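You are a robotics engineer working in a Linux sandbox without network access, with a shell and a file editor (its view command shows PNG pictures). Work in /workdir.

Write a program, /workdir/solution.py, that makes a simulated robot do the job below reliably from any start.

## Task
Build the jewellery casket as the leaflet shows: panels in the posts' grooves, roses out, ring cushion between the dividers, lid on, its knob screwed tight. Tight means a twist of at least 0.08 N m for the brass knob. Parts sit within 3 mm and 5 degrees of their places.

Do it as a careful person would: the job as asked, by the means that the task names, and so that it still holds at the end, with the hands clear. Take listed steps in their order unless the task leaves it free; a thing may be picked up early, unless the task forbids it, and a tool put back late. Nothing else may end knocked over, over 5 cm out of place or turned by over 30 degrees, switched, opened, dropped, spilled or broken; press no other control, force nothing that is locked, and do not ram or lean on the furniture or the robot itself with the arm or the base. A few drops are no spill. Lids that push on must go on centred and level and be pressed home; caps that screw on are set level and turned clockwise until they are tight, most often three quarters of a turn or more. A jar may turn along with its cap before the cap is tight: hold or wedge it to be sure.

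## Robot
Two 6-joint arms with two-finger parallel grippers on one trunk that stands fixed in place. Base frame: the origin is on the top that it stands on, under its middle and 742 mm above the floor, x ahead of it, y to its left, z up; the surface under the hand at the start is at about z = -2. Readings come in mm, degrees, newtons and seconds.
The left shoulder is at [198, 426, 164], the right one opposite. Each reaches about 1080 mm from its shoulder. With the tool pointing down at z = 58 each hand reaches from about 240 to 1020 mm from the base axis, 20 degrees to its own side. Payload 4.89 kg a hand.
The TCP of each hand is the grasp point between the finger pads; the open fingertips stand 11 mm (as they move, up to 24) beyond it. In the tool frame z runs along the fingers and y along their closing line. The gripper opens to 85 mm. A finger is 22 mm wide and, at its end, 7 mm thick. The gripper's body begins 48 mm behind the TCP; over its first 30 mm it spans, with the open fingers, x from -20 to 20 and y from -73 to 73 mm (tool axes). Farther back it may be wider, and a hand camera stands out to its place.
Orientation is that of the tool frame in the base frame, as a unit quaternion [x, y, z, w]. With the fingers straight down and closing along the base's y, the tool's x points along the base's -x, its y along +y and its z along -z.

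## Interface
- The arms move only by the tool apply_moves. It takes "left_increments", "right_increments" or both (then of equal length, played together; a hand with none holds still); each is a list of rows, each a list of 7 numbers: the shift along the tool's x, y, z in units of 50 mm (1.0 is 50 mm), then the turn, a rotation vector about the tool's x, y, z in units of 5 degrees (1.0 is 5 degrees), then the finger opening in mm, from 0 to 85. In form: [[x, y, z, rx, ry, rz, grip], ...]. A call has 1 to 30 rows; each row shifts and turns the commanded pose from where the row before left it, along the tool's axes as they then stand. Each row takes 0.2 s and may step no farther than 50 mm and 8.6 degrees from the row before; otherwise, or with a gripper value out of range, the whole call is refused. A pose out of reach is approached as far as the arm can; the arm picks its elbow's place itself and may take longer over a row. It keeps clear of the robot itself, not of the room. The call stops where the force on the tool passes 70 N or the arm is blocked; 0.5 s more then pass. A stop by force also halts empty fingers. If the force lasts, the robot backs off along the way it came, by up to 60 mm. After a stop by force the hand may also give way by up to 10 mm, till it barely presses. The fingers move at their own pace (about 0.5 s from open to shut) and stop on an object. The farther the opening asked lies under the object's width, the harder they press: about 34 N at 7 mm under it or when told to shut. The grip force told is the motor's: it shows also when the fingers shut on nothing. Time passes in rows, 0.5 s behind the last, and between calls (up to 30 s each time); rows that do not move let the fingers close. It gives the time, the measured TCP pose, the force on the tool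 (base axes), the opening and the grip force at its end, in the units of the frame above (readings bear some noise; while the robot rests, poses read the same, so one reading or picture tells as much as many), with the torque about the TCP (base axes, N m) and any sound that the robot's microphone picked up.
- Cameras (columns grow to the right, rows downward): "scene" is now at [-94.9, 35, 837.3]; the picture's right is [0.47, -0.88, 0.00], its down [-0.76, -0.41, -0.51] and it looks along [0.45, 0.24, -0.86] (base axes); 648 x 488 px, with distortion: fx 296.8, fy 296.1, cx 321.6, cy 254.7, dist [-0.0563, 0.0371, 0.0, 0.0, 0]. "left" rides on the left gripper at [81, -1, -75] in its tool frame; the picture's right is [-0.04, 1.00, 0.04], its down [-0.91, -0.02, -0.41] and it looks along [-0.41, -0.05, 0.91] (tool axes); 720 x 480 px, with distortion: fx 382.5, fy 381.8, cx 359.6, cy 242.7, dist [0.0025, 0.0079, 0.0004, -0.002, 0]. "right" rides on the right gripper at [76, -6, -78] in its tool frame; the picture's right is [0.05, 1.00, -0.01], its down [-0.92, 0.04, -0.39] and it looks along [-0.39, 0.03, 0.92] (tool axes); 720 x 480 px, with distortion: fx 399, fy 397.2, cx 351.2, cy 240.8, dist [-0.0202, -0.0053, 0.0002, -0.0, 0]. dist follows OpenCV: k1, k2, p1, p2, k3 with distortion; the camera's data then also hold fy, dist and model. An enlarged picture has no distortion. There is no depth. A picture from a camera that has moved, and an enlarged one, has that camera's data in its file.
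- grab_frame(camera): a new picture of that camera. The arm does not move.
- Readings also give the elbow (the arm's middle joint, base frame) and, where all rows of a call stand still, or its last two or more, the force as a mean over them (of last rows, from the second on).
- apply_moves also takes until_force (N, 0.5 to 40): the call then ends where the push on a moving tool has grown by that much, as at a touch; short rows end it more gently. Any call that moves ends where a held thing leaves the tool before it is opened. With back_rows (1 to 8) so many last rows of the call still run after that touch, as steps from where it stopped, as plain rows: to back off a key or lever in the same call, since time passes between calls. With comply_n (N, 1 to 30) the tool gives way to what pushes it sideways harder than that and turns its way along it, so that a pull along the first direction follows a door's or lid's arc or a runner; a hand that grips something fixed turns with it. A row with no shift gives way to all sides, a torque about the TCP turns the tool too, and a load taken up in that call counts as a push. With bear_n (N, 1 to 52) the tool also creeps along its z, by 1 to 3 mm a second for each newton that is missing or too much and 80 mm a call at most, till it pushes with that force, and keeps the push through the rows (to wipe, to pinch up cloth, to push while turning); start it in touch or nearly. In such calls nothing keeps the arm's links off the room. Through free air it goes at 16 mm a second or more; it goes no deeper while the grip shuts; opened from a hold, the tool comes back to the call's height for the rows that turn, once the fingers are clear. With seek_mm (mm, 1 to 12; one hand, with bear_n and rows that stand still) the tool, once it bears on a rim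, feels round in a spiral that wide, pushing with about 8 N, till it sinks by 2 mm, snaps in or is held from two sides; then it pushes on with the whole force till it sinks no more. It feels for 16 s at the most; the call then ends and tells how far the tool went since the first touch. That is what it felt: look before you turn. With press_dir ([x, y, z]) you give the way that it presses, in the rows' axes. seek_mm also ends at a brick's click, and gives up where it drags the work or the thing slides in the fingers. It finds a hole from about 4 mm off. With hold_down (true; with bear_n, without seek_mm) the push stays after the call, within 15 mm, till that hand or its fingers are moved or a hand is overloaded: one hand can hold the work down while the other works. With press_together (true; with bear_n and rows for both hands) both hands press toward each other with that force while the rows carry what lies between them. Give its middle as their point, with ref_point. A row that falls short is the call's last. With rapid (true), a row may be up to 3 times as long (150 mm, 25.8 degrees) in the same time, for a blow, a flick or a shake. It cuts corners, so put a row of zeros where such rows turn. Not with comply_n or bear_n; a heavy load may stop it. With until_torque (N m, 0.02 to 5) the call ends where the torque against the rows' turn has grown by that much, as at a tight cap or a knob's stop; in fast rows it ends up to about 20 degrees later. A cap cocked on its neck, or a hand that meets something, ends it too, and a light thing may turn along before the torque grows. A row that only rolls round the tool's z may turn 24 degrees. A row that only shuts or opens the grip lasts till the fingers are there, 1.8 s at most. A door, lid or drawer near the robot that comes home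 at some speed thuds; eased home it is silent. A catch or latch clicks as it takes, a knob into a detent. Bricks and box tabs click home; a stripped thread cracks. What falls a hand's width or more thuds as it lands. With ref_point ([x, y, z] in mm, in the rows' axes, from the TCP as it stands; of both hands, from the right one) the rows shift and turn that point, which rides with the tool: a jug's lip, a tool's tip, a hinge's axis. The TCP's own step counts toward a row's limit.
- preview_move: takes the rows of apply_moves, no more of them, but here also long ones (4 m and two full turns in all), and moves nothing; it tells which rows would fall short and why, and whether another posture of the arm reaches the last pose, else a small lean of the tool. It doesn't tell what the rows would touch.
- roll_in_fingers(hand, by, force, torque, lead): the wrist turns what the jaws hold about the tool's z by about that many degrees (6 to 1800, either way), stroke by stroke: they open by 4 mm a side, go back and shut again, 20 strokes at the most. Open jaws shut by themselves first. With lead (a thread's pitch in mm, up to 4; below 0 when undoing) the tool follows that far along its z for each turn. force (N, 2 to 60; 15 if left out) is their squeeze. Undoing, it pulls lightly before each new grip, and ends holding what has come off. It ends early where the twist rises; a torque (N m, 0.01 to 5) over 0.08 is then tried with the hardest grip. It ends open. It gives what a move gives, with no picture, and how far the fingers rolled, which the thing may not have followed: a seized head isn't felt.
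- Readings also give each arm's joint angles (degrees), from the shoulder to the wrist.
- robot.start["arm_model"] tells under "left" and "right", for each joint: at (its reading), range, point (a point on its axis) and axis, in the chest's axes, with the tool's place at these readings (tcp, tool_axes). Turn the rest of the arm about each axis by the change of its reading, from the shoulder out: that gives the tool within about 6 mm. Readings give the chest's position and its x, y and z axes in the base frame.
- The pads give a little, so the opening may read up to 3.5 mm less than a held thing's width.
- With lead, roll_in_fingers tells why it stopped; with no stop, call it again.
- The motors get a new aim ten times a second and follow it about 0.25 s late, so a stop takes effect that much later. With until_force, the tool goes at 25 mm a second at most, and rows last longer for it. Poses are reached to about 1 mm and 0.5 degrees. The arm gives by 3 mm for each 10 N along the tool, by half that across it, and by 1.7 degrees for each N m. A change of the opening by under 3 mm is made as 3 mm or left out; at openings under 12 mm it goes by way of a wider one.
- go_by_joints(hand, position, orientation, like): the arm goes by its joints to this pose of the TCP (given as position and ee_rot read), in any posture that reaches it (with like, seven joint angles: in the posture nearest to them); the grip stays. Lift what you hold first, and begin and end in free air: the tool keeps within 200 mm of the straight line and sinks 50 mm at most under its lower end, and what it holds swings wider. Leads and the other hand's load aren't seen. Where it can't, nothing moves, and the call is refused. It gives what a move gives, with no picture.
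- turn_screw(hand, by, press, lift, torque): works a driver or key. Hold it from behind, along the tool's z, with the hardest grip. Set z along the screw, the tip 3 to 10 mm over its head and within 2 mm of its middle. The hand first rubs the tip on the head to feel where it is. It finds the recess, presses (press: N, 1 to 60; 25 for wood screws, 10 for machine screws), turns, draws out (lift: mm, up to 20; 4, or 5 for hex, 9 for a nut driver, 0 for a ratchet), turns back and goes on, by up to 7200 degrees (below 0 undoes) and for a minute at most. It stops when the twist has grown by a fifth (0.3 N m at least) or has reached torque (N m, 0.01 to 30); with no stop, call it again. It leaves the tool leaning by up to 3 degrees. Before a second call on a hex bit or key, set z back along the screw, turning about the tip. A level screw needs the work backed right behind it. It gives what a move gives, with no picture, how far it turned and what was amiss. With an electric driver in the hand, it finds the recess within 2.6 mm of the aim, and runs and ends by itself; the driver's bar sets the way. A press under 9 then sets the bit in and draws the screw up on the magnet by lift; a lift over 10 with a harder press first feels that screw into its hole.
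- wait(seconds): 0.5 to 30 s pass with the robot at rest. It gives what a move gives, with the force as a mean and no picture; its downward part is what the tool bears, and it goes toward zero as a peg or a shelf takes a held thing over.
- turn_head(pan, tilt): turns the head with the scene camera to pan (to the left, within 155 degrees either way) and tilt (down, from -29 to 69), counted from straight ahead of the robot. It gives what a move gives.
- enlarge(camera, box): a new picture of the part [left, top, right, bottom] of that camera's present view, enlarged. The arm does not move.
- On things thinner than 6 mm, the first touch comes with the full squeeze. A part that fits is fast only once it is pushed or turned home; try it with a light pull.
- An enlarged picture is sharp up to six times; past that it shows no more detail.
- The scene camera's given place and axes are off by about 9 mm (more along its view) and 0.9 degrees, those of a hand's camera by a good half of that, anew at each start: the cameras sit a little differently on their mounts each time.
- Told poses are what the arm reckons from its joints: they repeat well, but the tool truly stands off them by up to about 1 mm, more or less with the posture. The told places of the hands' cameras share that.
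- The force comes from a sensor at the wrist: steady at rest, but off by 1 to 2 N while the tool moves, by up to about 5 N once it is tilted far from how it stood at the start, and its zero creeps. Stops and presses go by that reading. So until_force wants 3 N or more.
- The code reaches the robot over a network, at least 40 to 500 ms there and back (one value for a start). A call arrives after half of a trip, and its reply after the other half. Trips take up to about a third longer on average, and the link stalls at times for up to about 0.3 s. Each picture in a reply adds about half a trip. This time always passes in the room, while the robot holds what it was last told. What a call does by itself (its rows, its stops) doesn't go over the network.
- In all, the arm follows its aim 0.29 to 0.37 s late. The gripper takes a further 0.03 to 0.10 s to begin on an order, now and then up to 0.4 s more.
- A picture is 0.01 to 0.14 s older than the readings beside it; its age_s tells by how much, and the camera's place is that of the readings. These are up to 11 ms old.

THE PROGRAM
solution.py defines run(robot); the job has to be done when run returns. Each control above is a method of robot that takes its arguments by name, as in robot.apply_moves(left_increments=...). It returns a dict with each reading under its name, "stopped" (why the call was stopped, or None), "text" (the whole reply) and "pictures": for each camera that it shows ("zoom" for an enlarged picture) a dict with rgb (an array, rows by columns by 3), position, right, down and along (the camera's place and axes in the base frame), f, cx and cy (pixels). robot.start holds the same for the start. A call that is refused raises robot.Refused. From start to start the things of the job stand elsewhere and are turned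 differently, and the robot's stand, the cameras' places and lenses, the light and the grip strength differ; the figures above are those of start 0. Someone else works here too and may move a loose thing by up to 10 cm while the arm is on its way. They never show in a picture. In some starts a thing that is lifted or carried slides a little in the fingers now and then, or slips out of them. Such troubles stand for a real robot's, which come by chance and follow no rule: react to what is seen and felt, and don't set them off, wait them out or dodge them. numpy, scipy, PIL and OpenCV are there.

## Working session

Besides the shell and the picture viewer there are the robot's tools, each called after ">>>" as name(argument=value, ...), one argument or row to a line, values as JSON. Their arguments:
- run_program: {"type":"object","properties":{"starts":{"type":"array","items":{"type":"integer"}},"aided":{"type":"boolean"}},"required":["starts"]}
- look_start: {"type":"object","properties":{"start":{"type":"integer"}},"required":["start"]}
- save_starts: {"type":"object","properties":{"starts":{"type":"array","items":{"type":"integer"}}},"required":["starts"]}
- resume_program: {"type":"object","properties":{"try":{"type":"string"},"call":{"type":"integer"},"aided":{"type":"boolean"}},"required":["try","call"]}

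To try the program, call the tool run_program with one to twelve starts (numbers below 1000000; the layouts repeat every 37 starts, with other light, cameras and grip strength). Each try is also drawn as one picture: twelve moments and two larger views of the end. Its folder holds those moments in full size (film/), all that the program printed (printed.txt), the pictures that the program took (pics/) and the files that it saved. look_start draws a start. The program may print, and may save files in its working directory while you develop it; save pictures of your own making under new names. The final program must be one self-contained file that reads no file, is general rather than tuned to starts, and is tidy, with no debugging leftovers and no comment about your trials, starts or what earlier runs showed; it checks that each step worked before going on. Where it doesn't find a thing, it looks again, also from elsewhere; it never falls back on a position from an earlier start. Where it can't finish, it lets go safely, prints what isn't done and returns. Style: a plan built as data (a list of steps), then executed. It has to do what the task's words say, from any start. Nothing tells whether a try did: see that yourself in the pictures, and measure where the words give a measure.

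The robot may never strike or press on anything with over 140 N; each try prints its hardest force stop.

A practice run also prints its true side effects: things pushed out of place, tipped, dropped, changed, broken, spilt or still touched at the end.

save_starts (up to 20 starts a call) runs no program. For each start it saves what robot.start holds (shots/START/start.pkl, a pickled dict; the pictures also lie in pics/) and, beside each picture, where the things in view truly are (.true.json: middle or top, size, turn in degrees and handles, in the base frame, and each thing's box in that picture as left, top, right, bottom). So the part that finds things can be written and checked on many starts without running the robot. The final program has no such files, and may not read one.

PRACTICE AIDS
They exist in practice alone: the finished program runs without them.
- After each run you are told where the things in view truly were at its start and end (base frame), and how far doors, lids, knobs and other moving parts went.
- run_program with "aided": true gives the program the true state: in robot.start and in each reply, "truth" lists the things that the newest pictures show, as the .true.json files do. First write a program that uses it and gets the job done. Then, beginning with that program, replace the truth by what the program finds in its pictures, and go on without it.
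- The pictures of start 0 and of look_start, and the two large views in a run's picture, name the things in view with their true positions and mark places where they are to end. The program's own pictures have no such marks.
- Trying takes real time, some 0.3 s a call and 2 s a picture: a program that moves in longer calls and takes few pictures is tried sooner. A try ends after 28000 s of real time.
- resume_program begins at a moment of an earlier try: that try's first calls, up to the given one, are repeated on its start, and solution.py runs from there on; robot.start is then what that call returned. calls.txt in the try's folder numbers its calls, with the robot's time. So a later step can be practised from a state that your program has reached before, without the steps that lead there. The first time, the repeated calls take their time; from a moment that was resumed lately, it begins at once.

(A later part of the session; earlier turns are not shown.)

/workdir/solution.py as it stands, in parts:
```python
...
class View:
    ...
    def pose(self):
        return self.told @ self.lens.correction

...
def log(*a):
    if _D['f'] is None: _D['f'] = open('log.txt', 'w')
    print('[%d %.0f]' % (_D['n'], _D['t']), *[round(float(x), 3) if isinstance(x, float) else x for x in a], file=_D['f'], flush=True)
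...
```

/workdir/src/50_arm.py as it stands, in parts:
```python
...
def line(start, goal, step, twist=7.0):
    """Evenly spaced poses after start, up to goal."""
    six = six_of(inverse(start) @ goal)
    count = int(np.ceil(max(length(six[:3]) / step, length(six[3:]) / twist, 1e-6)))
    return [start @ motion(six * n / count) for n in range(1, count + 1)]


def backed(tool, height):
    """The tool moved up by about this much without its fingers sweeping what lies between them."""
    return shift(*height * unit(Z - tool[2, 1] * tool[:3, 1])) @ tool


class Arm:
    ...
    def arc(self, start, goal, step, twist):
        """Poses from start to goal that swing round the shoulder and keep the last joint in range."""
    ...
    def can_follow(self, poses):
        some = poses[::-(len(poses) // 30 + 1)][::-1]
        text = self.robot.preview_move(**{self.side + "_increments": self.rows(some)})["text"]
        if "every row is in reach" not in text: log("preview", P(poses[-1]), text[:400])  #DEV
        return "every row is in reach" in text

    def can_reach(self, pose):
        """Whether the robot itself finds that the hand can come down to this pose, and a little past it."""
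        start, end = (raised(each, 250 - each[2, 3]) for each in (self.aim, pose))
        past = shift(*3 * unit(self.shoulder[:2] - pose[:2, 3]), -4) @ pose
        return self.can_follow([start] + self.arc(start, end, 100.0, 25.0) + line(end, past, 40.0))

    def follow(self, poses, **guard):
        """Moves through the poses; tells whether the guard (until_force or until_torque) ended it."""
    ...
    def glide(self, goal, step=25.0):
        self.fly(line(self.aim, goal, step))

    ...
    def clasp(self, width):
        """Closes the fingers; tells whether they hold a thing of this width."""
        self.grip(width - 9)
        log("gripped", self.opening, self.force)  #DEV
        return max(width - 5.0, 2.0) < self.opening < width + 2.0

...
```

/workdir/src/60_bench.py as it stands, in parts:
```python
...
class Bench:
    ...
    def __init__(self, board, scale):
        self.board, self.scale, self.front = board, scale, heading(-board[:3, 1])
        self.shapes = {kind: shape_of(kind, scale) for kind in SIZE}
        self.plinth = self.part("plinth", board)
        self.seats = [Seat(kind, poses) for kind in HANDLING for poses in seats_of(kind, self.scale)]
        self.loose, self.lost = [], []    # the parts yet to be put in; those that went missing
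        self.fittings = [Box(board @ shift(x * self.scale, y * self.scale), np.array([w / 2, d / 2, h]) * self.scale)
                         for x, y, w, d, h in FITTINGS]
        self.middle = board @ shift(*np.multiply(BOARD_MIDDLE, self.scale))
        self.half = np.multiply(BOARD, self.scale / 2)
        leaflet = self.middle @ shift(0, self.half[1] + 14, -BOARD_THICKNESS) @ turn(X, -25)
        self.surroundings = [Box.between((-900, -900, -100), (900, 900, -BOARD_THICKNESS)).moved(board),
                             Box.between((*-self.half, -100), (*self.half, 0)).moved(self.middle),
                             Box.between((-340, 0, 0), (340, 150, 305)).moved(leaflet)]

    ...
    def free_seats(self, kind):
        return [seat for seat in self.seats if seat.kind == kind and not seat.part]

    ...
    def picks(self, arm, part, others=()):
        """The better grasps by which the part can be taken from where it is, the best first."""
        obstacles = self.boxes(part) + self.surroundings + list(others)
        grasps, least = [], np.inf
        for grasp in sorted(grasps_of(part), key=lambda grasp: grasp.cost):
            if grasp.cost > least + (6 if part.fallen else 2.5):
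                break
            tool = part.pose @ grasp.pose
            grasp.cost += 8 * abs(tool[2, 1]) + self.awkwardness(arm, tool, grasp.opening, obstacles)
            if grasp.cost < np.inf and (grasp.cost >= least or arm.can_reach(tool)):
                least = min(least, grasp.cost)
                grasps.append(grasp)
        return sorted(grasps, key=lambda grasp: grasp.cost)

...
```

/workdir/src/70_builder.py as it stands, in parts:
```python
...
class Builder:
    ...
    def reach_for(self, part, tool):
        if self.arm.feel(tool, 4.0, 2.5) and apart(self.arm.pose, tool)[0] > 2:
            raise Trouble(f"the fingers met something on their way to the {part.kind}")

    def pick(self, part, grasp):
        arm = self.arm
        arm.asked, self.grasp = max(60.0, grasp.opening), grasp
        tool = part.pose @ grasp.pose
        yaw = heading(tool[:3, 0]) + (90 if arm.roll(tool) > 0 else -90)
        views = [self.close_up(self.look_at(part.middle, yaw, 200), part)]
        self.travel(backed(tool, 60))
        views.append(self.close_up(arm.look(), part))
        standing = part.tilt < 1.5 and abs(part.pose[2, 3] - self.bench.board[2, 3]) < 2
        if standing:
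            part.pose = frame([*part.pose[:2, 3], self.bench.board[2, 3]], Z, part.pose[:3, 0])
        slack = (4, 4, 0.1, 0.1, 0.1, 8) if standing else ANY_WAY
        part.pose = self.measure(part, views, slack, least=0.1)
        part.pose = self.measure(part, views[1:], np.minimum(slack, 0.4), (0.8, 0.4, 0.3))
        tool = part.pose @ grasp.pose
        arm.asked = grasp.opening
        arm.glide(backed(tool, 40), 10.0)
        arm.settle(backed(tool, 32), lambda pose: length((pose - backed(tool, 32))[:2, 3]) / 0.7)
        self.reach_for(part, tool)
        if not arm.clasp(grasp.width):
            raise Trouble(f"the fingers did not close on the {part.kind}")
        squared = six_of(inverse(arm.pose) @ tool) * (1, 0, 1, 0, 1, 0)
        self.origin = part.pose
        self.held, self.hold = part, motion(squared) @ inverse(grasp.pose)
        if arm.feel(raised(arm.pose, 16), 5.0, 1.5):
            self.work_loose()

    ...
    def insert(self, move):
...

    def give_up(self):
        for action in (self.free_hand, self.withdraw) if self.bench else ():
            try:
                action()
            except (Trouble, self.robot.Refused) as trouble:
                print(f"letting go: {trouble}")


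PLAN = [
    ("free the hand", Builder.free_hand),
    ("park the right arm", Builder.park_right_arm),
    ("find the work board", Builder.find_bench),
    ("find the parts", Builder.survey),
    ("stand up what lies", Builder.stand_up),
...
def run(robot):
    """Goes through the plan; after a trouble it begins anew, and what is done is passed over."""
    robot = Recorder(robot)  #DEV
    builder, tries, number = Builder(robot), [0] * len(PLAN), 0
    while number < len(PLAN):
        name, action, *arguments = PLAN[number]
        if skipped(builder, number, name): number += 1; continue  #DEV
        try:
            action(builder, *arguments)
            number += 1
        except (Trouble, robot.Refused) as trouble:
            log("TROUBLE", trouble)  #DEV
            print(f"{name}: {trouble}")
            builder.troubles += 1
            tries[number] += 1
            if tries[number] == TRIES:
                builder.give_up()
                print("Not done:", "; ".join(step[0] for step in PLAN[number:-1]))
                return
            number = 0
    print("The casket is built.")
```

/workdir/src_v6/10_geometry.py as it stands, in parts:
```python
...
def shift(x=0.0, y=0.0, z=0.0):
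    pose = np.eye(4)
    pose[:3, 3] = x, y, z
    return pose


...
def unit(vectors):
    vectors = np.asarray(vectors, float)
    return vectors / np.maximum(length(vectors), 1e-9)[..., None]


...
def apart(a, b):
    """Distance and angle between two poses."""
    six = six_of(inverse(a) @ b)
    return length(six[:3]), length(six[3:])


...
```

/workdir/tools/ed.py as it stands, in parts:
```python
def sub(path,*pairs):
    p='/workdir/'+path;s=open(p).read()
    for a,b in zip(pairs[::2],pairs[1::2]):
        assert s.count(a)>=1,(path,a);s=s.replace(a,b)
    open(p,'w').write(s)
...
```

```bash
cd /workdir && grep -n -E "TROUBLE|ASIDE|SHORT|preview|fallen" runs/026_start205/log.txt | tail -60 | cut -c1-420; cat dev/hooks.py; cat tools/ed.py; sed -n 1,40p src/10_geometry.py
```

```text
1114:[1924 1885] preview (54.2 38.6 21.4 yaw 6.5 tilt 167.5) left hand would fall short: row 14, 15 (row 14: the arm would meet the robot's body; short by 14.0 mm and 0.0 degrees; no clear posture reaches the last pose from here; it does with the tool turned by [-15.0, -2.0, 3.0] degrees about the base axes)
1115:[1925 1885] preview (66.2 39.9 17.9 yaw -173.5 tilt 122.5) left hand would fall short: row 14 (row 14: the arm would meet the robot's body; short by 39.0 mm and 0.0 degrees; another posture of the arm reaches the last pose)
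1116:[1926 1885] preview (62.8 39.6 20.7 yaw -173.5 tilt 137.5) left hand would fall short: row 13, 14 (row 13: the arm would meet the robot's body; short by 6.0 mm and 0.0 degrees; another posture of the arm reaches the last pose)
1117:[1927 1885] preview (54.2 38.6 21.4 yaw -173.5 tilt 167.5) left hand would fall short: row 14, 15 (row 14: the arm would meet the robot's body; short by 26.0 mm and 0.0 degrees; no clear posture reaches the last pose from here; it does with the tool turned by [-15.0, -2.0, 3.0] degrees about the base axes)
1118:[1928 1885] preview (54.2 38.6 21.4 yaw 6.5 tilt 167.5) left hand would fall short: row 14, 15 (row 14: the arm would meet the robot's body; short by 14.0 mm and 0.0 degrees; no clear posture reaches the last pose from here; it does with the tool turned by [-15.0, -2.0, 3.0] degrees about the base axes)
1119:[1929 1885] preview (61.5 39.4 21.2 yaw -173.5 tilt 152.5) left hand would fall short: row 14, 15 (row 14: the arm would meet the robot's body; short by 8.0 mm and 0.0 degrees; another posture of the arm reaches the last pose)
1120:[1930 1885] preview (58.9 39.1 22.6 yaw -173.5 tilt 152.5) left hand would fall short: row 14, 15 (row 14: the arm would meet the robot's body; short by 10.0 mm and 0.0 degrees; another posture of the arm reaches the last pose)
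1121:[1931 1885] preview (61.5 39.4 21.2 yaw 6.5 tilt 152.5) left hand would fall short: row 14, 15 (row 14: the arm would meet the robot's body; short by 10.0 mm and 0.0 degrees; another posture of the arm reaches the last pose)
1122:[1932 1885] preview (58.9 39.1 22.6 yaw 6.5 tilt 152.5) left hand would fall short: row 14, 15 (row 14: the arm would meet the robot's body; short by 10.0 mm and 0.0 degrees; another posture of the arm reaches the last pose)
1123:[1933 1885] preview (57.5 38.9 22.7 yaw -173.5 tilt 167.5) left hand would fall short: row 14, 15 (row 14: the arm would meet the robot's body; short by 12.0 mm and 0.0 degrees; no clear posture reaches the last pose from here; it does with the tool turned by [-15.0, -2.0, 3.0] degrees about the base axes)
1124:[1934 1885] preview (54.6 38.6 23.3 yaw -173.5 tilt 167.5) left hand would fall short: row 14, 15 (row 14: the arm would meet the robot's body; short by 24.0 mm and 0.0 degrees; no clear posture reaches the last pose from here; it does with the tool turned by [-15.0, -2.0, 3.0] degrees about the base axes)
1125:[1935 1885] preview (60.4 39.3 22.0 yaw -173.5 tilt 167.5) left hand would fall short: row 15 (row 15: the arm would meet the robot's body; short by 26.0 mm and 0.0 degrees; no clear posture reaches the last pose from here; it does with the tool turned by [-15.0, -2.0, 3.0] degrees about the base axes)
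1126:[1936 1885] preview (57.5 38.9 22.7 yaw 6.5 tilt 167.5) left hand would fall short: row 14, 15 (row 14: the arm would meet the robot's body; short by 12.0 mm and 0.0 degrees; another posture of the arm reaches the last pose)
1127:[1938 1885] preview (54.6 38.6 23.3 yaw 6.5 tilt 167.5) left hand would fall short: row 14, 15 (row 14: the arm would meet the robot's body; short by 13.0 mm and 0.0 degrees; no clear posture reaches the last pose from here; it does with the tool turned by [-15.0, -2.0, 3.0] degrees about the base axes)
1128:[1939 1885] preview (59.6 39.2 23.9 yaw 6.5 tilt 152.5) left hand would fall short: row 14, 15 (row 14: the arm would meet the robot's body; short by 7.0 mm and 0.0 degrees; another posture of the arm reaches the last pose)
1129:[1940 1885] preview (54.9 38.6 24.8 yaw 6.5 tilt 167.5) left hand would fall short: row 14, 15 (row 14: the arm would meet the robot's body; short by 12.0 mm and 0.0 degrees; no clear posture reaches the last pose from here; it does with the tool turned by [-15.0, -2.0, 3.0] degrees about the base axes)
1130:[1941 1885] preview (56.9 38.9 25.3 yaw 6.5 tilt 152.5) left hand would fall short: row 14, 15 (row 14: the arm would meet the robot's body; short by 8.0 mm and 0.0 degrees; another posture of the arm reaches the last pose)
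1131:[1942 1885] preview (57.4 38.9 26.2 yaw 6.5 tilt 152.5) left hand would fall short: row 14, 15 (row 14: the arm would meet the robot's body; short by 8.0 mm and 0.0 degrees; another posture of the arm reaches the last pose)
1132:[1943 1885] preview (65.9 39.9 21.2 yaw -173.5 tilt 122.5) left hand would fall short: row 14 (row 14: the arm would meet the robot's body; short by 36.0 mm and 0.0 degrees; another posture of the arm reaches the last pose)
1133:[1944 1885] preview (65.9 39.9 21.2 yaw -173.5 tilt 122.5) left hand would fall short: row 14 (row 14: the arm would meet the robot's body; short by 36.0 mm and 0.0 degrees; another posture of the arm reaches the last pose)
1134:[1945 1885] preview (65.9 39.9 21.2 yaw -173.5 tilt 122.5) left hand would fall short: row 14 (row 14: the arm would meet the robot's body; short by 36.0 mm and 0.0 degrees; another posture of the arm reaches the last pose)
1135:[1946 1885] preview (65.9 39.9 21.2 yaw -173.5 tilt 122.5) left hand would fall short: row 14 (row 14: the arm would meet the robot's body; short by 36.0 mm and 0.0 degrees; another posture of the arm reaches the last pose)
1136:[1947 1885] preview (65.9 39.9 21.2 yaw -173.5 tilt 122.5) left hand would fall short: row 14 (row 14: the arm would meet the robot's body; short by 36.0 mm and 0.0 degrees; another posture of the arm reaches the last pose)
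1137:[1948 1885] preview (65.9 39.9 21.2 yaw -173.5 tilt 122.5) left hand would fall short: row 14 (row 14: the arm would meet the robot's body; short by 36.0 mm and 0.0 degrees; another posture of the arm reaches the last pose)
1138:[1949 1885] preview (65.9 39.9 21.2 yaw -173.5 tilt 122.5) left hand would fall short: row 14 (row 14: the arm would meet the robot's body; short by 36.0 mm and 0.0 degrees; another posture of the arm reaches the last pose)
1139:[1950 1885] preview (65.9 39.9 21.2 yaw -173.5 tilt 122.5) left hand would fall short: row 14 (row 14: the arm would meet the robot's body; short by 36.0 mm and 0.0 degrees; another posture of the arm reaches the last pose)
1140:[1951 1885] preview (65.9 39.9 21.2 yaw -173.5 tilt 122.5) left hand would fall short: row 14 (row 14: the arm would meet the robot's body; short by 36.0 mm and 0.0 degrees; another posture of the arm reaches the last pose)
1141:[1952 1885] preview (65.9 39.9 21.2 yaw -173.5 tilt 122.5) left hand would fall short: row 14 (row 14: the arm would meet the robot's body; short by 36.0 mm and 0.0 degrees; another posture of the arm reaches the last pose)
1142:[1953 1885] preview (65.9 39.9 21.2 yaw -173.5 tilt 122.5) left hand would fall short: row 14 (row 14: the arm would meet the robot's body; short by 36.0 mm and 0.0 degrees; another posture of the arm reaches the last pose)
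1143:[1954 1885] preview (65.9 39.9 21.2 yaw -173.5 tilt 122.5) left hand would fall short: row 14 (row 14: the arm would meet the robot's body; short by 36.0 mm and 0.0 degrees; another posture of the arm reaches the last pose)
1144:[1955 1885] preview (65.9 39.9 21.2 yaw -173.5 tilt 122.5) left hand would fall short: row 14 (row 14: the arm would meet the robot's body; short by 36.0 mm and 0.0 degrees; another posture of the arm reaches the last pose)
1145:[1956 1885] preview (65.9 39.9 21.2 yaw -173.5 tilt 122.5) left hand would fall short: row 14 (row 14: the arm would meet the robot's body; short by 36.0 mm and 0.0 degrees; another posture of the arm reaches the last pose)
1146:[1957 1885] preview (65.9 39.9 21.2 yaw -173.5 tilt 122.5) left hand would fall short: row 14 (row 14: the arm would meet the robot's body; short by 36.0 mm and 0.0 degrees; another posture of the arm reaches the last pose)
1147:[1958 1885] preview (65.9 39.9 21.2 yaw -173.5 tilt 122.5) left hand would fall short: row 14 (row 14: the arm would meet the robot's body; short by 36.0 mm and 0.0 degrees; another posture of the arm reaches the last pose)
1148:[1959 1885] preview (65.9 39.9 21.2 yaw -173.5 tilt 122.5) left hand would fall short: row 14 (row 14: the arm would meet the robot's body; short by 36.0 mm and 0.0 degrees; another posture of the arm reaches the last pose)
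1149:[1960 1885] preview (65.9 39.9 21.2 yaw -173.5 tilt 122.5) left hand would fall short: row 14 (row 14: the arm would meet the robot's body; short by 36.0 mm and 0.0 degrees; another posture of the arm reaches the last pose)
1150:[1961 1885] preview (65.9 39.9 21.2 yaw -173.5 tilt 122.5) left hand would fall short: row 14 (row 14: the arm would meet the robot's body; short by 36.0 mm and 0.0 degrees; another posture of the arm reaches the last pose)
1151:[1962 1885] preview (65.9 39.9 21.2 yaw -173.5 tilt 122.5) left hand would fall short: row 14 (row 14: the arm would meet the robot's body; short by 36.0 mm and 0.0 degrees; another posture of the arm reaches the last pose)
1152:[1963 1885] preview (65.9 39.9 21.2 yaw -173.5 tilt 122.5) left hand would fall short: row 14 (row 14: the arm would meet the robot's body; short by 36.0 mm and 0.0 degrees; another posture of the arm reaches the last pose)
1153:[1964 1885] preview (65.9 39.9 21.2 yaw -173.5 tilt 122.5) left hand would fall short: row 14 (row 14: the arm would meet the robot's body; short by 36.0 mm and 0.0 degrees; another posture of the arm reaches the last pose)
1154:[1965 1885] preview (65.9 39.9 21.2 yaw -173.5 tilt 122.5) left hand would fall short: row 14 (row 14: the arm would meet the robot's body; short by 36.0 mm and 0.0 degrees; another posture of the arm reaches the last pose)
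1155:[1966 1885] preview (65.9 39.9 21.2 yaw -173.5 tilt 122.5) left hand would fall short: row 14 (row 14: the arm would meet the robot's body; short by 36.0 mm and 0.0 degrees; another posture of the arm reaches the last pose)
1156:[1967 1885] preview (65.9 39.9 21.2 yaw -173.5 tilt 122.5) left hand would fall short: row 14 (row 14: the arm would meet the robot's body; short by 36.0 mm and 0.0 degrees; another posture of the arm reaches the last pose)
1157:[1968 1885] preview (65.9 39.9 21.2 yaw -173.5 tilt 122.5) left hand would fall short: row 14 (row 14: the arm would meet the robot's body; short by 36.0 mm and 0.0 degrees; another posture of the arm reaches the last pose)
1158:[1969 1885] preview (65.9 39.9 21.2 yaw -173.5 tilt 122.5) left hand would fall short: row 14 (row 14: the arm would meet the robot's body; short by 36.0 mm and 0.0 degrees; another posture of the arm reaches the last pose)
1159:[1970 1885] preview (65.9 39.9 21.2 yaw -173.5 tilt 122.5) left hand would fall short: row 14 (row 14: the arm would meet the robot's body; short by 36.0 mm and 0.0 degrees; another posture of the arm reaches the last pose)
1160:[1971 1885] preview (65.9 39.9 21.2 yaw -173.5 tilt 122.5) left hand would fall short: row 14 (row 14: the arm would meet the robot's body; short by 36.0 mm and 0.0 degrees; another posture of the arm reaches the last pose)
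1161:[1972 1885] preview (65.9 39.9 21.2 yaw -173.5 tilt 122.5) left hand would fall short: row 14 (row 14: the arm would meet the robot's body; short by 36.0 mm and 0.0 degrees; another posture of the arm reaches the last pose)
1162:[1973 1885] preview (65.9 39.9 21.2 yaw -173.5 tilt 122.5) left hand would fall short: row 14 (row 14: the arm would meet the robot's body; short by 36.0 mm and 0.0 degrees; another posture of the arm reaches the last pose)
1163:[1974 1885] preview (65.9 39.9 21.2 yaw -173.5 tilt 122.5) left hand would fall short: row 14 (row 14: the arm would meet the robot's body; short by 36.0 mm and 0.0 degrees; another posture of the arm reaches the last pose)
1164:[1975 1885] preview (65.9 39.9 21.2 yaw -173.5 tilt 122.5) left hand would fall short: row 14 (row 14: the arm would meet the robot's body; short by 36.0 mm and 0.0 degrees; another posture of the arm reaches the last pose)
1165:[1976 1885] preview (65.9 39.9 21.2 yaw -173.5 tilt 122.5) left hand would fall short: row 14 (row 14: the arm would meet the robot's body; short by 36.0 mm and 0.0 degrees; another posture of the arm reaches the last pose)
1166:[1977 1885] preview (65.9 39.9 21.2 yaw -173.5 tilt 122.5) left hand would fall short: row 14 (row 14: the arm would meet the robot's body; short by 36.0 mm and 0.0 degrees; another posture of the arm reaches the last pose)
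1167:[1978 1885] preview (65.9 39.9 21.2 yaw -173.5 tilt 122.5) left hand would fall short: row 14 (row 14: the arm would meet the robot's body; short by 36.0 mm and 0.0 degrees; another posture of the arm reaches the last pose)
1168:[1979 1885] preview (65.9 39.9 21.2 yaw -173.5 tilt 122.5) left hand would fall short: row 14 (row 14: the arm would meet the robot's body; short by 36.0 mm and 0.0 degrees; another posture of the arm reaches the last pose)
1169:[1980 1885] preview (65.9 39.9 21.2 yaw -173.5 tilt 122.5) left hand would fall short: row 14 (row 14: the arm would meet the robot's body; short by 36.0 mm and 0.0 degrees; another posture of the arm reaches the last pose)
1170:[1981 1885] preview (65.9 39.9 21.2 yaw -173.5 tilt 122.5) left hand would fall short: row 14 (row 14: the arm would meet the robot's body; short by 36.0 mm and 0.0 degrees; another posture of the arm reaches the last pose)
1171:[1982 1885] preview (65.9 39.9 21.2 yaw -173.5 tilt 122.5) left hand would fall short: row 14 (row 14: the arm would meet the robot's body; short by 36.0 mm and 0.0 degrees; another posture of the arm reaches the last pose)
1172:[1987 1885] ASIDE knob (37.7 33.7 9.6 yaw -173.5 tilt 87.5) pitch 75 cost 7.7 (272.9 63.5 22.7 yaw -102.7 tilt 90.0)
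1176:[1996 1920] TROUBLE the arm stopped: stopped in row 3 (left hand): the arm was blocked (arm near the robot's body); the commanded pose is now the measured one
# ---- dev hooks
import pickle as _pk, base64 as _b64, zlib as _zl, traceback as _tb, sys as _sys
np.set_printoptions(suppress=True, precision=2, linewidth=200)
_D = dict(n=0, t=0.0, f=None, rec=None, fits=None, quiet=False)
def log(*a):
    if _D['f'] is None: _D['f'] = open('log.txt', 'w')
    print('[%d %.0f]' % (_D['n'], _D['t']), *[round(float(x), 3) if isinstance(x, float) else x for x in a], file=_D['f'], flush=True)
def P(T): return '(%.1f %.1f %.1f yaw %.1f tilt %.1f)' % (*T[:3, 3], heading(T[:3, 0]), angle_between(T[:3, 2], Z))
def ROUND(T):
    R = np.eye(4); R[:3, :3] = np.round(T[:3, :3]); return R if abs(np.linalg.det(R) - 1) < .01 else np.eye(4)
def _dump(name, x):
    if _D.get(name) is None: _D[name] = open(name + '.pkl', 'wb')
    _pk.dump(x, _D[name]); _D[name].flush()
def _slim(r):
    r = dict(r); r['pictures'] = {c: {k: v for k, v in p.items() if k != 'rgb'} for c, p in r.get('pictures', {}).items()}; return r
class Recorder:
    def __init__(s, robot):
        s._r = robot; s.start = robot.start; s.Refused = robot.Refused; _dump('rec', (0, 'start', {}, _slim(robot.start)))
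    def __getattr__(s, name):
        def call(**kw):
            _D['n'] += 1
            try: r = getattr(s._r, name)(**kw)
            except s.Refused as e:
                _dump('rec', (_D['n'], name, kw, str(e))); raise
            _D['t'] = r.get('time', _D['t'])
            for c, p in r.get('pictures', {}).items(): p['id'] = (_D['n'], c)
            _dump('rec', (_D['n'], name, kw, _slim(r)))
            if r.get('stopped') and 'asked' not in r['stopped']: log('STOPPED', r['stopped'])
            for l in r.get('text', '').splitlines():
                if any(w in l.lower() for w in ('sound', 'heard', 'micro')): log('SOUND', l)
            return r
        return call
_vi = View.__init__
def _view_init(s, picture, lens, opening): _vi(s, picture, lens, opening); s.id = picture.get('id')
View.__init__ = _view_init
_fe = fit_edges
def fit_edges(part, views, others, slack, *a, **k):
    f = _fe(part, views, others, slack, *a, **k)
    fr = _sys._getframe(1); tag = fr.f_back.f_code.co_name + '.' + fr.f_code.co_name
    if len(views) < 8:
        _dump('fits', dict(n=_D['n'], tag=tag, kind=part.kind, scale=part.shape.scale, pose=part.pose, views=[(v.id, v.opening) for v in views], mount=views[0].lens.mount, corr=views[0].lens.correction,
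                       others=np.array([np.r_[b.pose.ravel(), b.half] for b in others], np.float32), slack=slack, a=a, k=k, out=f.pose, score=f.score, worst=f.worst))
    return f
_RESUME = None
class _Stop(BaseException): pass
def skipped(b, number, name):
    if _RESUME and number < 4 and not b.troubles:
        st = _pk.loads(_zl.decompress(_b64.b64decode(_RESUME)))
        b.left.lens.mount, b.left.lens.correction, b.left.aim, b.left.asked = st['arm']
        if apart(b.left.aim, b.left.pose)[0] > 3: b.left.aim, b.left.asked = b.left.pose, min(85, b.left.opening)
        b.bench = Bench(st['board'], st['scale']); b.bench.plinth.pose = st['plinth']
        b.bench.loose = [b.bench.part(k, p) for k, p in st['loose']]
        for seat, p in zip(b.bench.seats, st['seats']): seat.part = None if p is None else b.bench.part(seat.kind, p)
        return number < 3 or not st.get('views')
    if not b.troubles or number in (3, 12): log('==== PLAN', number, name)
def checkpoint(b, kind, views=()):
    B = b.bench; number = _D['step'] = _D.get('step', 0) + 1
    log('==== STEP', number, kind)
    _dump('state', dict(number=number, n=_D['n'], arm=(b.left.lens.mount, b.left.lens.correction, b.left.aim, b.left.asked), scale=B.scale, plinth=B.plinth.pose, board=B.board,
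          loose=[(p.kind, p.pose) for p in B.loose], seats=[s.part and s.part.pose for s in B.seats], views=[(v.id, v.opening) for v in views]))
    if number >= _STOP: raise _Stop
_run = run
def run(robot):
    if 'left_position' not in robot.start: robot.start.update(robot.wait(seconds=0.5))
    if 'right' not in robot.start.get('pictures', {}) or 'arm_model' not in robot.start:
        for c in ('left', 'right'): robot.start.setdefault('pictures', {}).update(robot.grab_frame(camera=c)['pictures'])
        robot.start.setdefault('arm_model', {'left': {'point': [[60, 420, 0]]}, 'right': {'point': [[60, -420, 0]]}})
    try: _run(robot)
    except _Stop: pass
_STOP = 70
def sub(path,*pairs):
    p='/workdir/'+path;s=open(p).read()
    for a,b in zip(pairs[::2],pairs[1::2]):
        assert s.count(a)>=1,(path,a);s=s.replace(a,b)
    open(p,'w').write(s)
def block(path,start,end,new):
    """replace from the line containing start up to (not incl.) end"""
    p='/workdir/'+path;s=open(p).read();i=s.index(start);j=s.index(end,i+1) if end else len(s)
    open(p,'w').write(s[:i]+new+s[j:])
"""Builds the jewellery casket as its leaflet shows.

The hand camera is first calibrated on the lid's inlay. The parts are then found in a survey of
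the work board, measured closely by fitting their edges, and put in place one by one under
force guard. PLAN lists the steps; each is checked by touch and by sight before the next.
Lengths are in mm, angles in degrees, poses are 4 x 4 matrices in the base frame.
"""
import itertools
from dataclasses import dataclass
from functools import cache, cached_property

import cv2
import numpy as np
from scipy import ndimage
from scipy.optimize import least_squares
from scipy.spatial.transform import Rotation

X, Y, Z = np.eye(3)
SQUARE = np.array([[1.0, 1.0], [-1.0, 1.0], [-1.0, -1.0], [1.0, -1.0]])
CUBE = np.array(list(itertools.product((-1.0, 1.0), repeat=3)))


class Trouble(Exception):
    """A step did not go as it should; the step is tried anew after a fresh look."""


# ---------------------------------------------------------------------------- geometry

def shift(x=0.0, y=0.0, z=0.0):
    pose = np.eye(4)
    pose[:3, 3] = x, y, z
    return pose


def turn(axis, degrees=1.0):
    pose = np.eye(4)
    pose[:3, :3] = cv2.Rodrigues(np.radians(np.asarray(axis, float) * degrees))[0]
    return pose
```

```bash
cd /workdir && cat > /tmp/e1.py <<'EOF'
import sys; sys.path.insert(0,'/workdir/tools')
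from ed import *
sub('src/50_arm.py',
'''        past = shift(*3 * unit(self.shoulder[:2] - pose[:2, 3]), -4) @ pose
        return self.can_follow([start] + self.arc(start, end, 100.0, 25.0) + line(end, past, 40.0))
''',
'''        past = shift(*3 * unit(self.shoulder[:2] - pose[:2, 3]), -4) @ pose
        inward = shift(*-4 * unit(pose[:2, 3])) @ pose
        return self.can_follow([start] + self.arc(start, end, 100.0, 25.0) + line(end, past, 40.0) + [inward])
''')
sub('src/60_bench.py',
'''        self.loose, self.lost = [], []    # the parts yet to be put in; those that went missing
''',
'''        self.loose, self.lost = [], []    # the parts yet to be put in; those that went missing
        self.missed = []    # the tool poses for a grip to which the hand did not get
''',
'''        grasps, least = [], np.inf
''',
'''        grasps, least, doubtful = [], np.inf, False
''',
'''            if grasp.cost < np.inf and (grasp.cost >= least or arm.can_reach(tool)):
                least = min(least, grasp.cost)
                grasps.append(grasp)
''',
'''            grasp.cost += 2 * sum(np.less(apart(tool, pose), (12, 12)).all() for pose in self.missed)
            if grasp.cost == np.inf:
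                continue
            if (grasp.cost < least or doubtful) and not arm.can_reach(tool):
                doubtful = True
            else:
                least = min(least, grasp.cost)
                grasps.append(grasp)
''')
sub('src/70_builder.py',
'''        arm.asked = grasp.opening
        arm.glide(backed(tool, 40), 10.0)
''',
'''        arm.asked = grasp.opening
        self.bench.missed.append(tool)
        arm.glide(backed(tool, 40), 10.0)
''',
'''        self.reach_for(part, tool)
        if not arm.clasp(grasp.width):
''',
'''        self.reach_for(part, tool)
        self.bench.missed.pop()
        if not arm.clasp(grasp.width):
''',
'''    def give_up(self):
''',
'''    def has_filled(self, kind=None):
        return bool(kind and self.bench and not self.bench.free_seats(kind))

    def give_up(self):
''',
'''            except (Trouble, self.robot.Refused) as trouble:
''',
'''            except (Trouble, ValueError, self.robot.Refused) as trouble:
''',
'''        except (Trouble, robot.Refused) as trouble:
            log("TROUBLE", trouble)  #DEV
''',
'''        except (Trouble, ValueError, robot.Refused) as trouble:
            log("TROUBLE", trouble, _tb.format_exc() if isinstance(trouble, ValueError) else "")  #DEV
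''',
'''"; ".join(step[0] for step in PLAN[number:-1]))''',
'''"; ".join(step[0] for step in PLAN[number:-1] if not builder.has_filled(*step[2:])))''')
EOF
python /tmp/e1.py && python tools/build.py final && awk 'length>120' solution.py; tail -45 solution.py; sed -n 40,170p src/10_geometry.py
```

```text
2155 lines
    def give_up(self):
        for action in (self.free_hand, self.withdraw) if self.bench else ():
            try:
                action()
            except (Trouble, ValueError, self.robot.Refused) as trouble:
                print(f"letting go: {trouble}")


PLAN = [
    ("free the hand", Builder.free_hand),
    ("park the right arm", Builder.park_right_arm),
    ("find the work board", Builder.find_bench),
    ("find the parts", Builder.survey),
    ("stand up what lies", Builder.stand_up),
    ("stand the posts in the plinth", Builder.install, "post"),
    ("slide the long panels into the grooves, roses out", Builder.install, "long panel"),
    ("slide the short panels into the grooves, roses out", Builder.install, "short panel"),
    ("stand the dividers in the lining", Builder.install, "divider"),
    ("lay the ring cushion between the dividers", Builder.install, "cushion"),
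    ("put the lid on", Builder.install, "lid"),
    ("start the knob on its stud", Builder.install, "knob"),
    ("screw the knob tight", Builder.tighten),
    ("take the hand clear", Builder.withdraw),
]
TRIES = 8


def run(robot):
    """Goes through the plan; after a trouble it begins anew, and what is done is passed over."""
    builder, tries, number = Builder(robot), [0] * len(PLAN), 0
    while number < len(PLAN):
        name, action, *arguments = PLAN[number]
        try:
            action(builder, *arguments)
            number += 1
        except (Trouble, ValueError, robot.Refused) as trouble:
            print(f"{name}: {trouble}")
            builder.troubles += 1
            tries[number] += 1
            if tries[number] == TRIES:
                builder.give_up()
                print("Not done:", "; ".join(step[0] for step in PLAN[number:-1] if not builder.has_filled(*step[2:])))
                return
            number = 0
    print("The casket is built.")

def motion(six):
    """The pose for a shift and a rotation vector."""
    return shift(*six[:3]) @ turn(six[3:6])


def six_of(pose):
    return np.r_[pose[:3, 3], Rotation.from_matrix(pose[:3, :3]).as_rotvec(degrees=True)]


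def trued(pose):
    """The pose rid of rounding errors."""
    return motion(six_of(pose))


def frame(origin, z_axis, x_hint):
    """The pose at origin with this z axis, and its x axis as near to x_hint as can be."""
    z_axis = unit(z_axis)
    y_axis = unit(np.cross(z_axis, x_hint))
    pose = shift(*origin)
    pose[:3, :3] = np.column_stack([np.cross(y_axis, z_axis), y_axis, z_axis])
    return pose


def inverse(pose):
    back = np.eye(4)
    back[:3, :3] = pose[:3, :3].T
    back[:3, 3] = -pose[:3, 3] @ pose[:3, :3]
    return back


def carry(pose, points):
    return np.asarray(points, float) @ pose[:3, :3].T + pose[:3, 3]


def length(vectors):
    return np.linalg.norm(vectors, axis=-1)


def unit(vectors):
    vectors = np.asarray(vectors, float)
    return vectors / np.maximum(length(vectors), 1e-9)[..., None]


def dot(a, b):
    return (a * b).sum(-1)


def heading(vector):
    return np.degrees(np.arctan2(vector[1], vector[0]))


def angle_between(a, b):
    return np.degrees(np.arccos(np.clip(dot(unit(a), unit(b)), -1, 1)))


def wrapped(degrees):
    return (degrees + 180) % 360 - 180


def apart(a, b):
    """Distance and angle between two poses."""
    six = six_of(inverse(a) @ b)
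    return length(six[:3]), length(six[3:])


def raised(pose, height):
    return shift(z=height) @ pose


def twisted(pose, pivot, degrees):
    """The pose turned about the upright line through the pivot."""
    return shift(*pivot) @ turn(Z, degrees) @ shift(*-pivot) @ pose


def pointing_down(position, yaw):
    """The tool pose with the fingers straight down and the tool's x at this heading."""
    return shift(*position) @ turn(Z, yaw) @ turn(X, 180)


@dataclass
class Box:
    pose: np.ndarray
    half: np.ndarray

    @staticmethod
    def between(a, b):
        a, b = np.asarray(a, float), np.asarray(b, float)
        return Box(shift(*(a + b) / 2), np.abs(b - a) / 2)

    def moved(self, pose):
        return Box(pose @ self.pose, self.half)

    def grown(self, margin):
        return Box(self.pose, self.half + margin)

    def corners(self):
        return carry(self.pose, CUBE * self.half)

    def skin(self, step):
        """Points spread over the surface."""
        axes = [np.linspace(-1, 1, int(np.ceil(2 * half / step)) + 1) for half in self.half]
        grid = np.stack(np.meshgrid(*axes), -1).reshape(-1, 3)
        return carry(self.pose, grid[np.abs(grid).max(1) > 0.999] * self.half)

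    def distance(self, points):
        """Distance of points from the surface, below zero inside."""
        out = np.abs(carry(inverse(self.pose), points)) - self.half
        return length(np.maximum(out, 0)) + np.minimum(out.max(-1), 0)

    def hides(self, eye, points):
        """Which of the points have this box between them and the eye."""
        back = inverse(self.pose)
        eye = carry(back, eye)
        rays = carry(back, points) - eye
        rays[rays == 0] = 1e-9
        low, high = (-self.half - eye) / rays, (self.half - eye) / rays
        enter, leave = np.minimum(low, high).max(-1), np.maximum(low, high).min(-1)
        return (enter < leave) & (enter < 1) & (leave > 0)


def clearance(points, boxes, enough=15.0):
    """The least distance of the points from the boxes, capped at enough."""
    middle = (points.min(0) + points.max(0)) / 2
    radius = length(points - middle).max()
    near = [box for box in boxes if box.distance(middle) < radius + enough]
    return min([enough] + [box.distance(points).min() for box in near])
```

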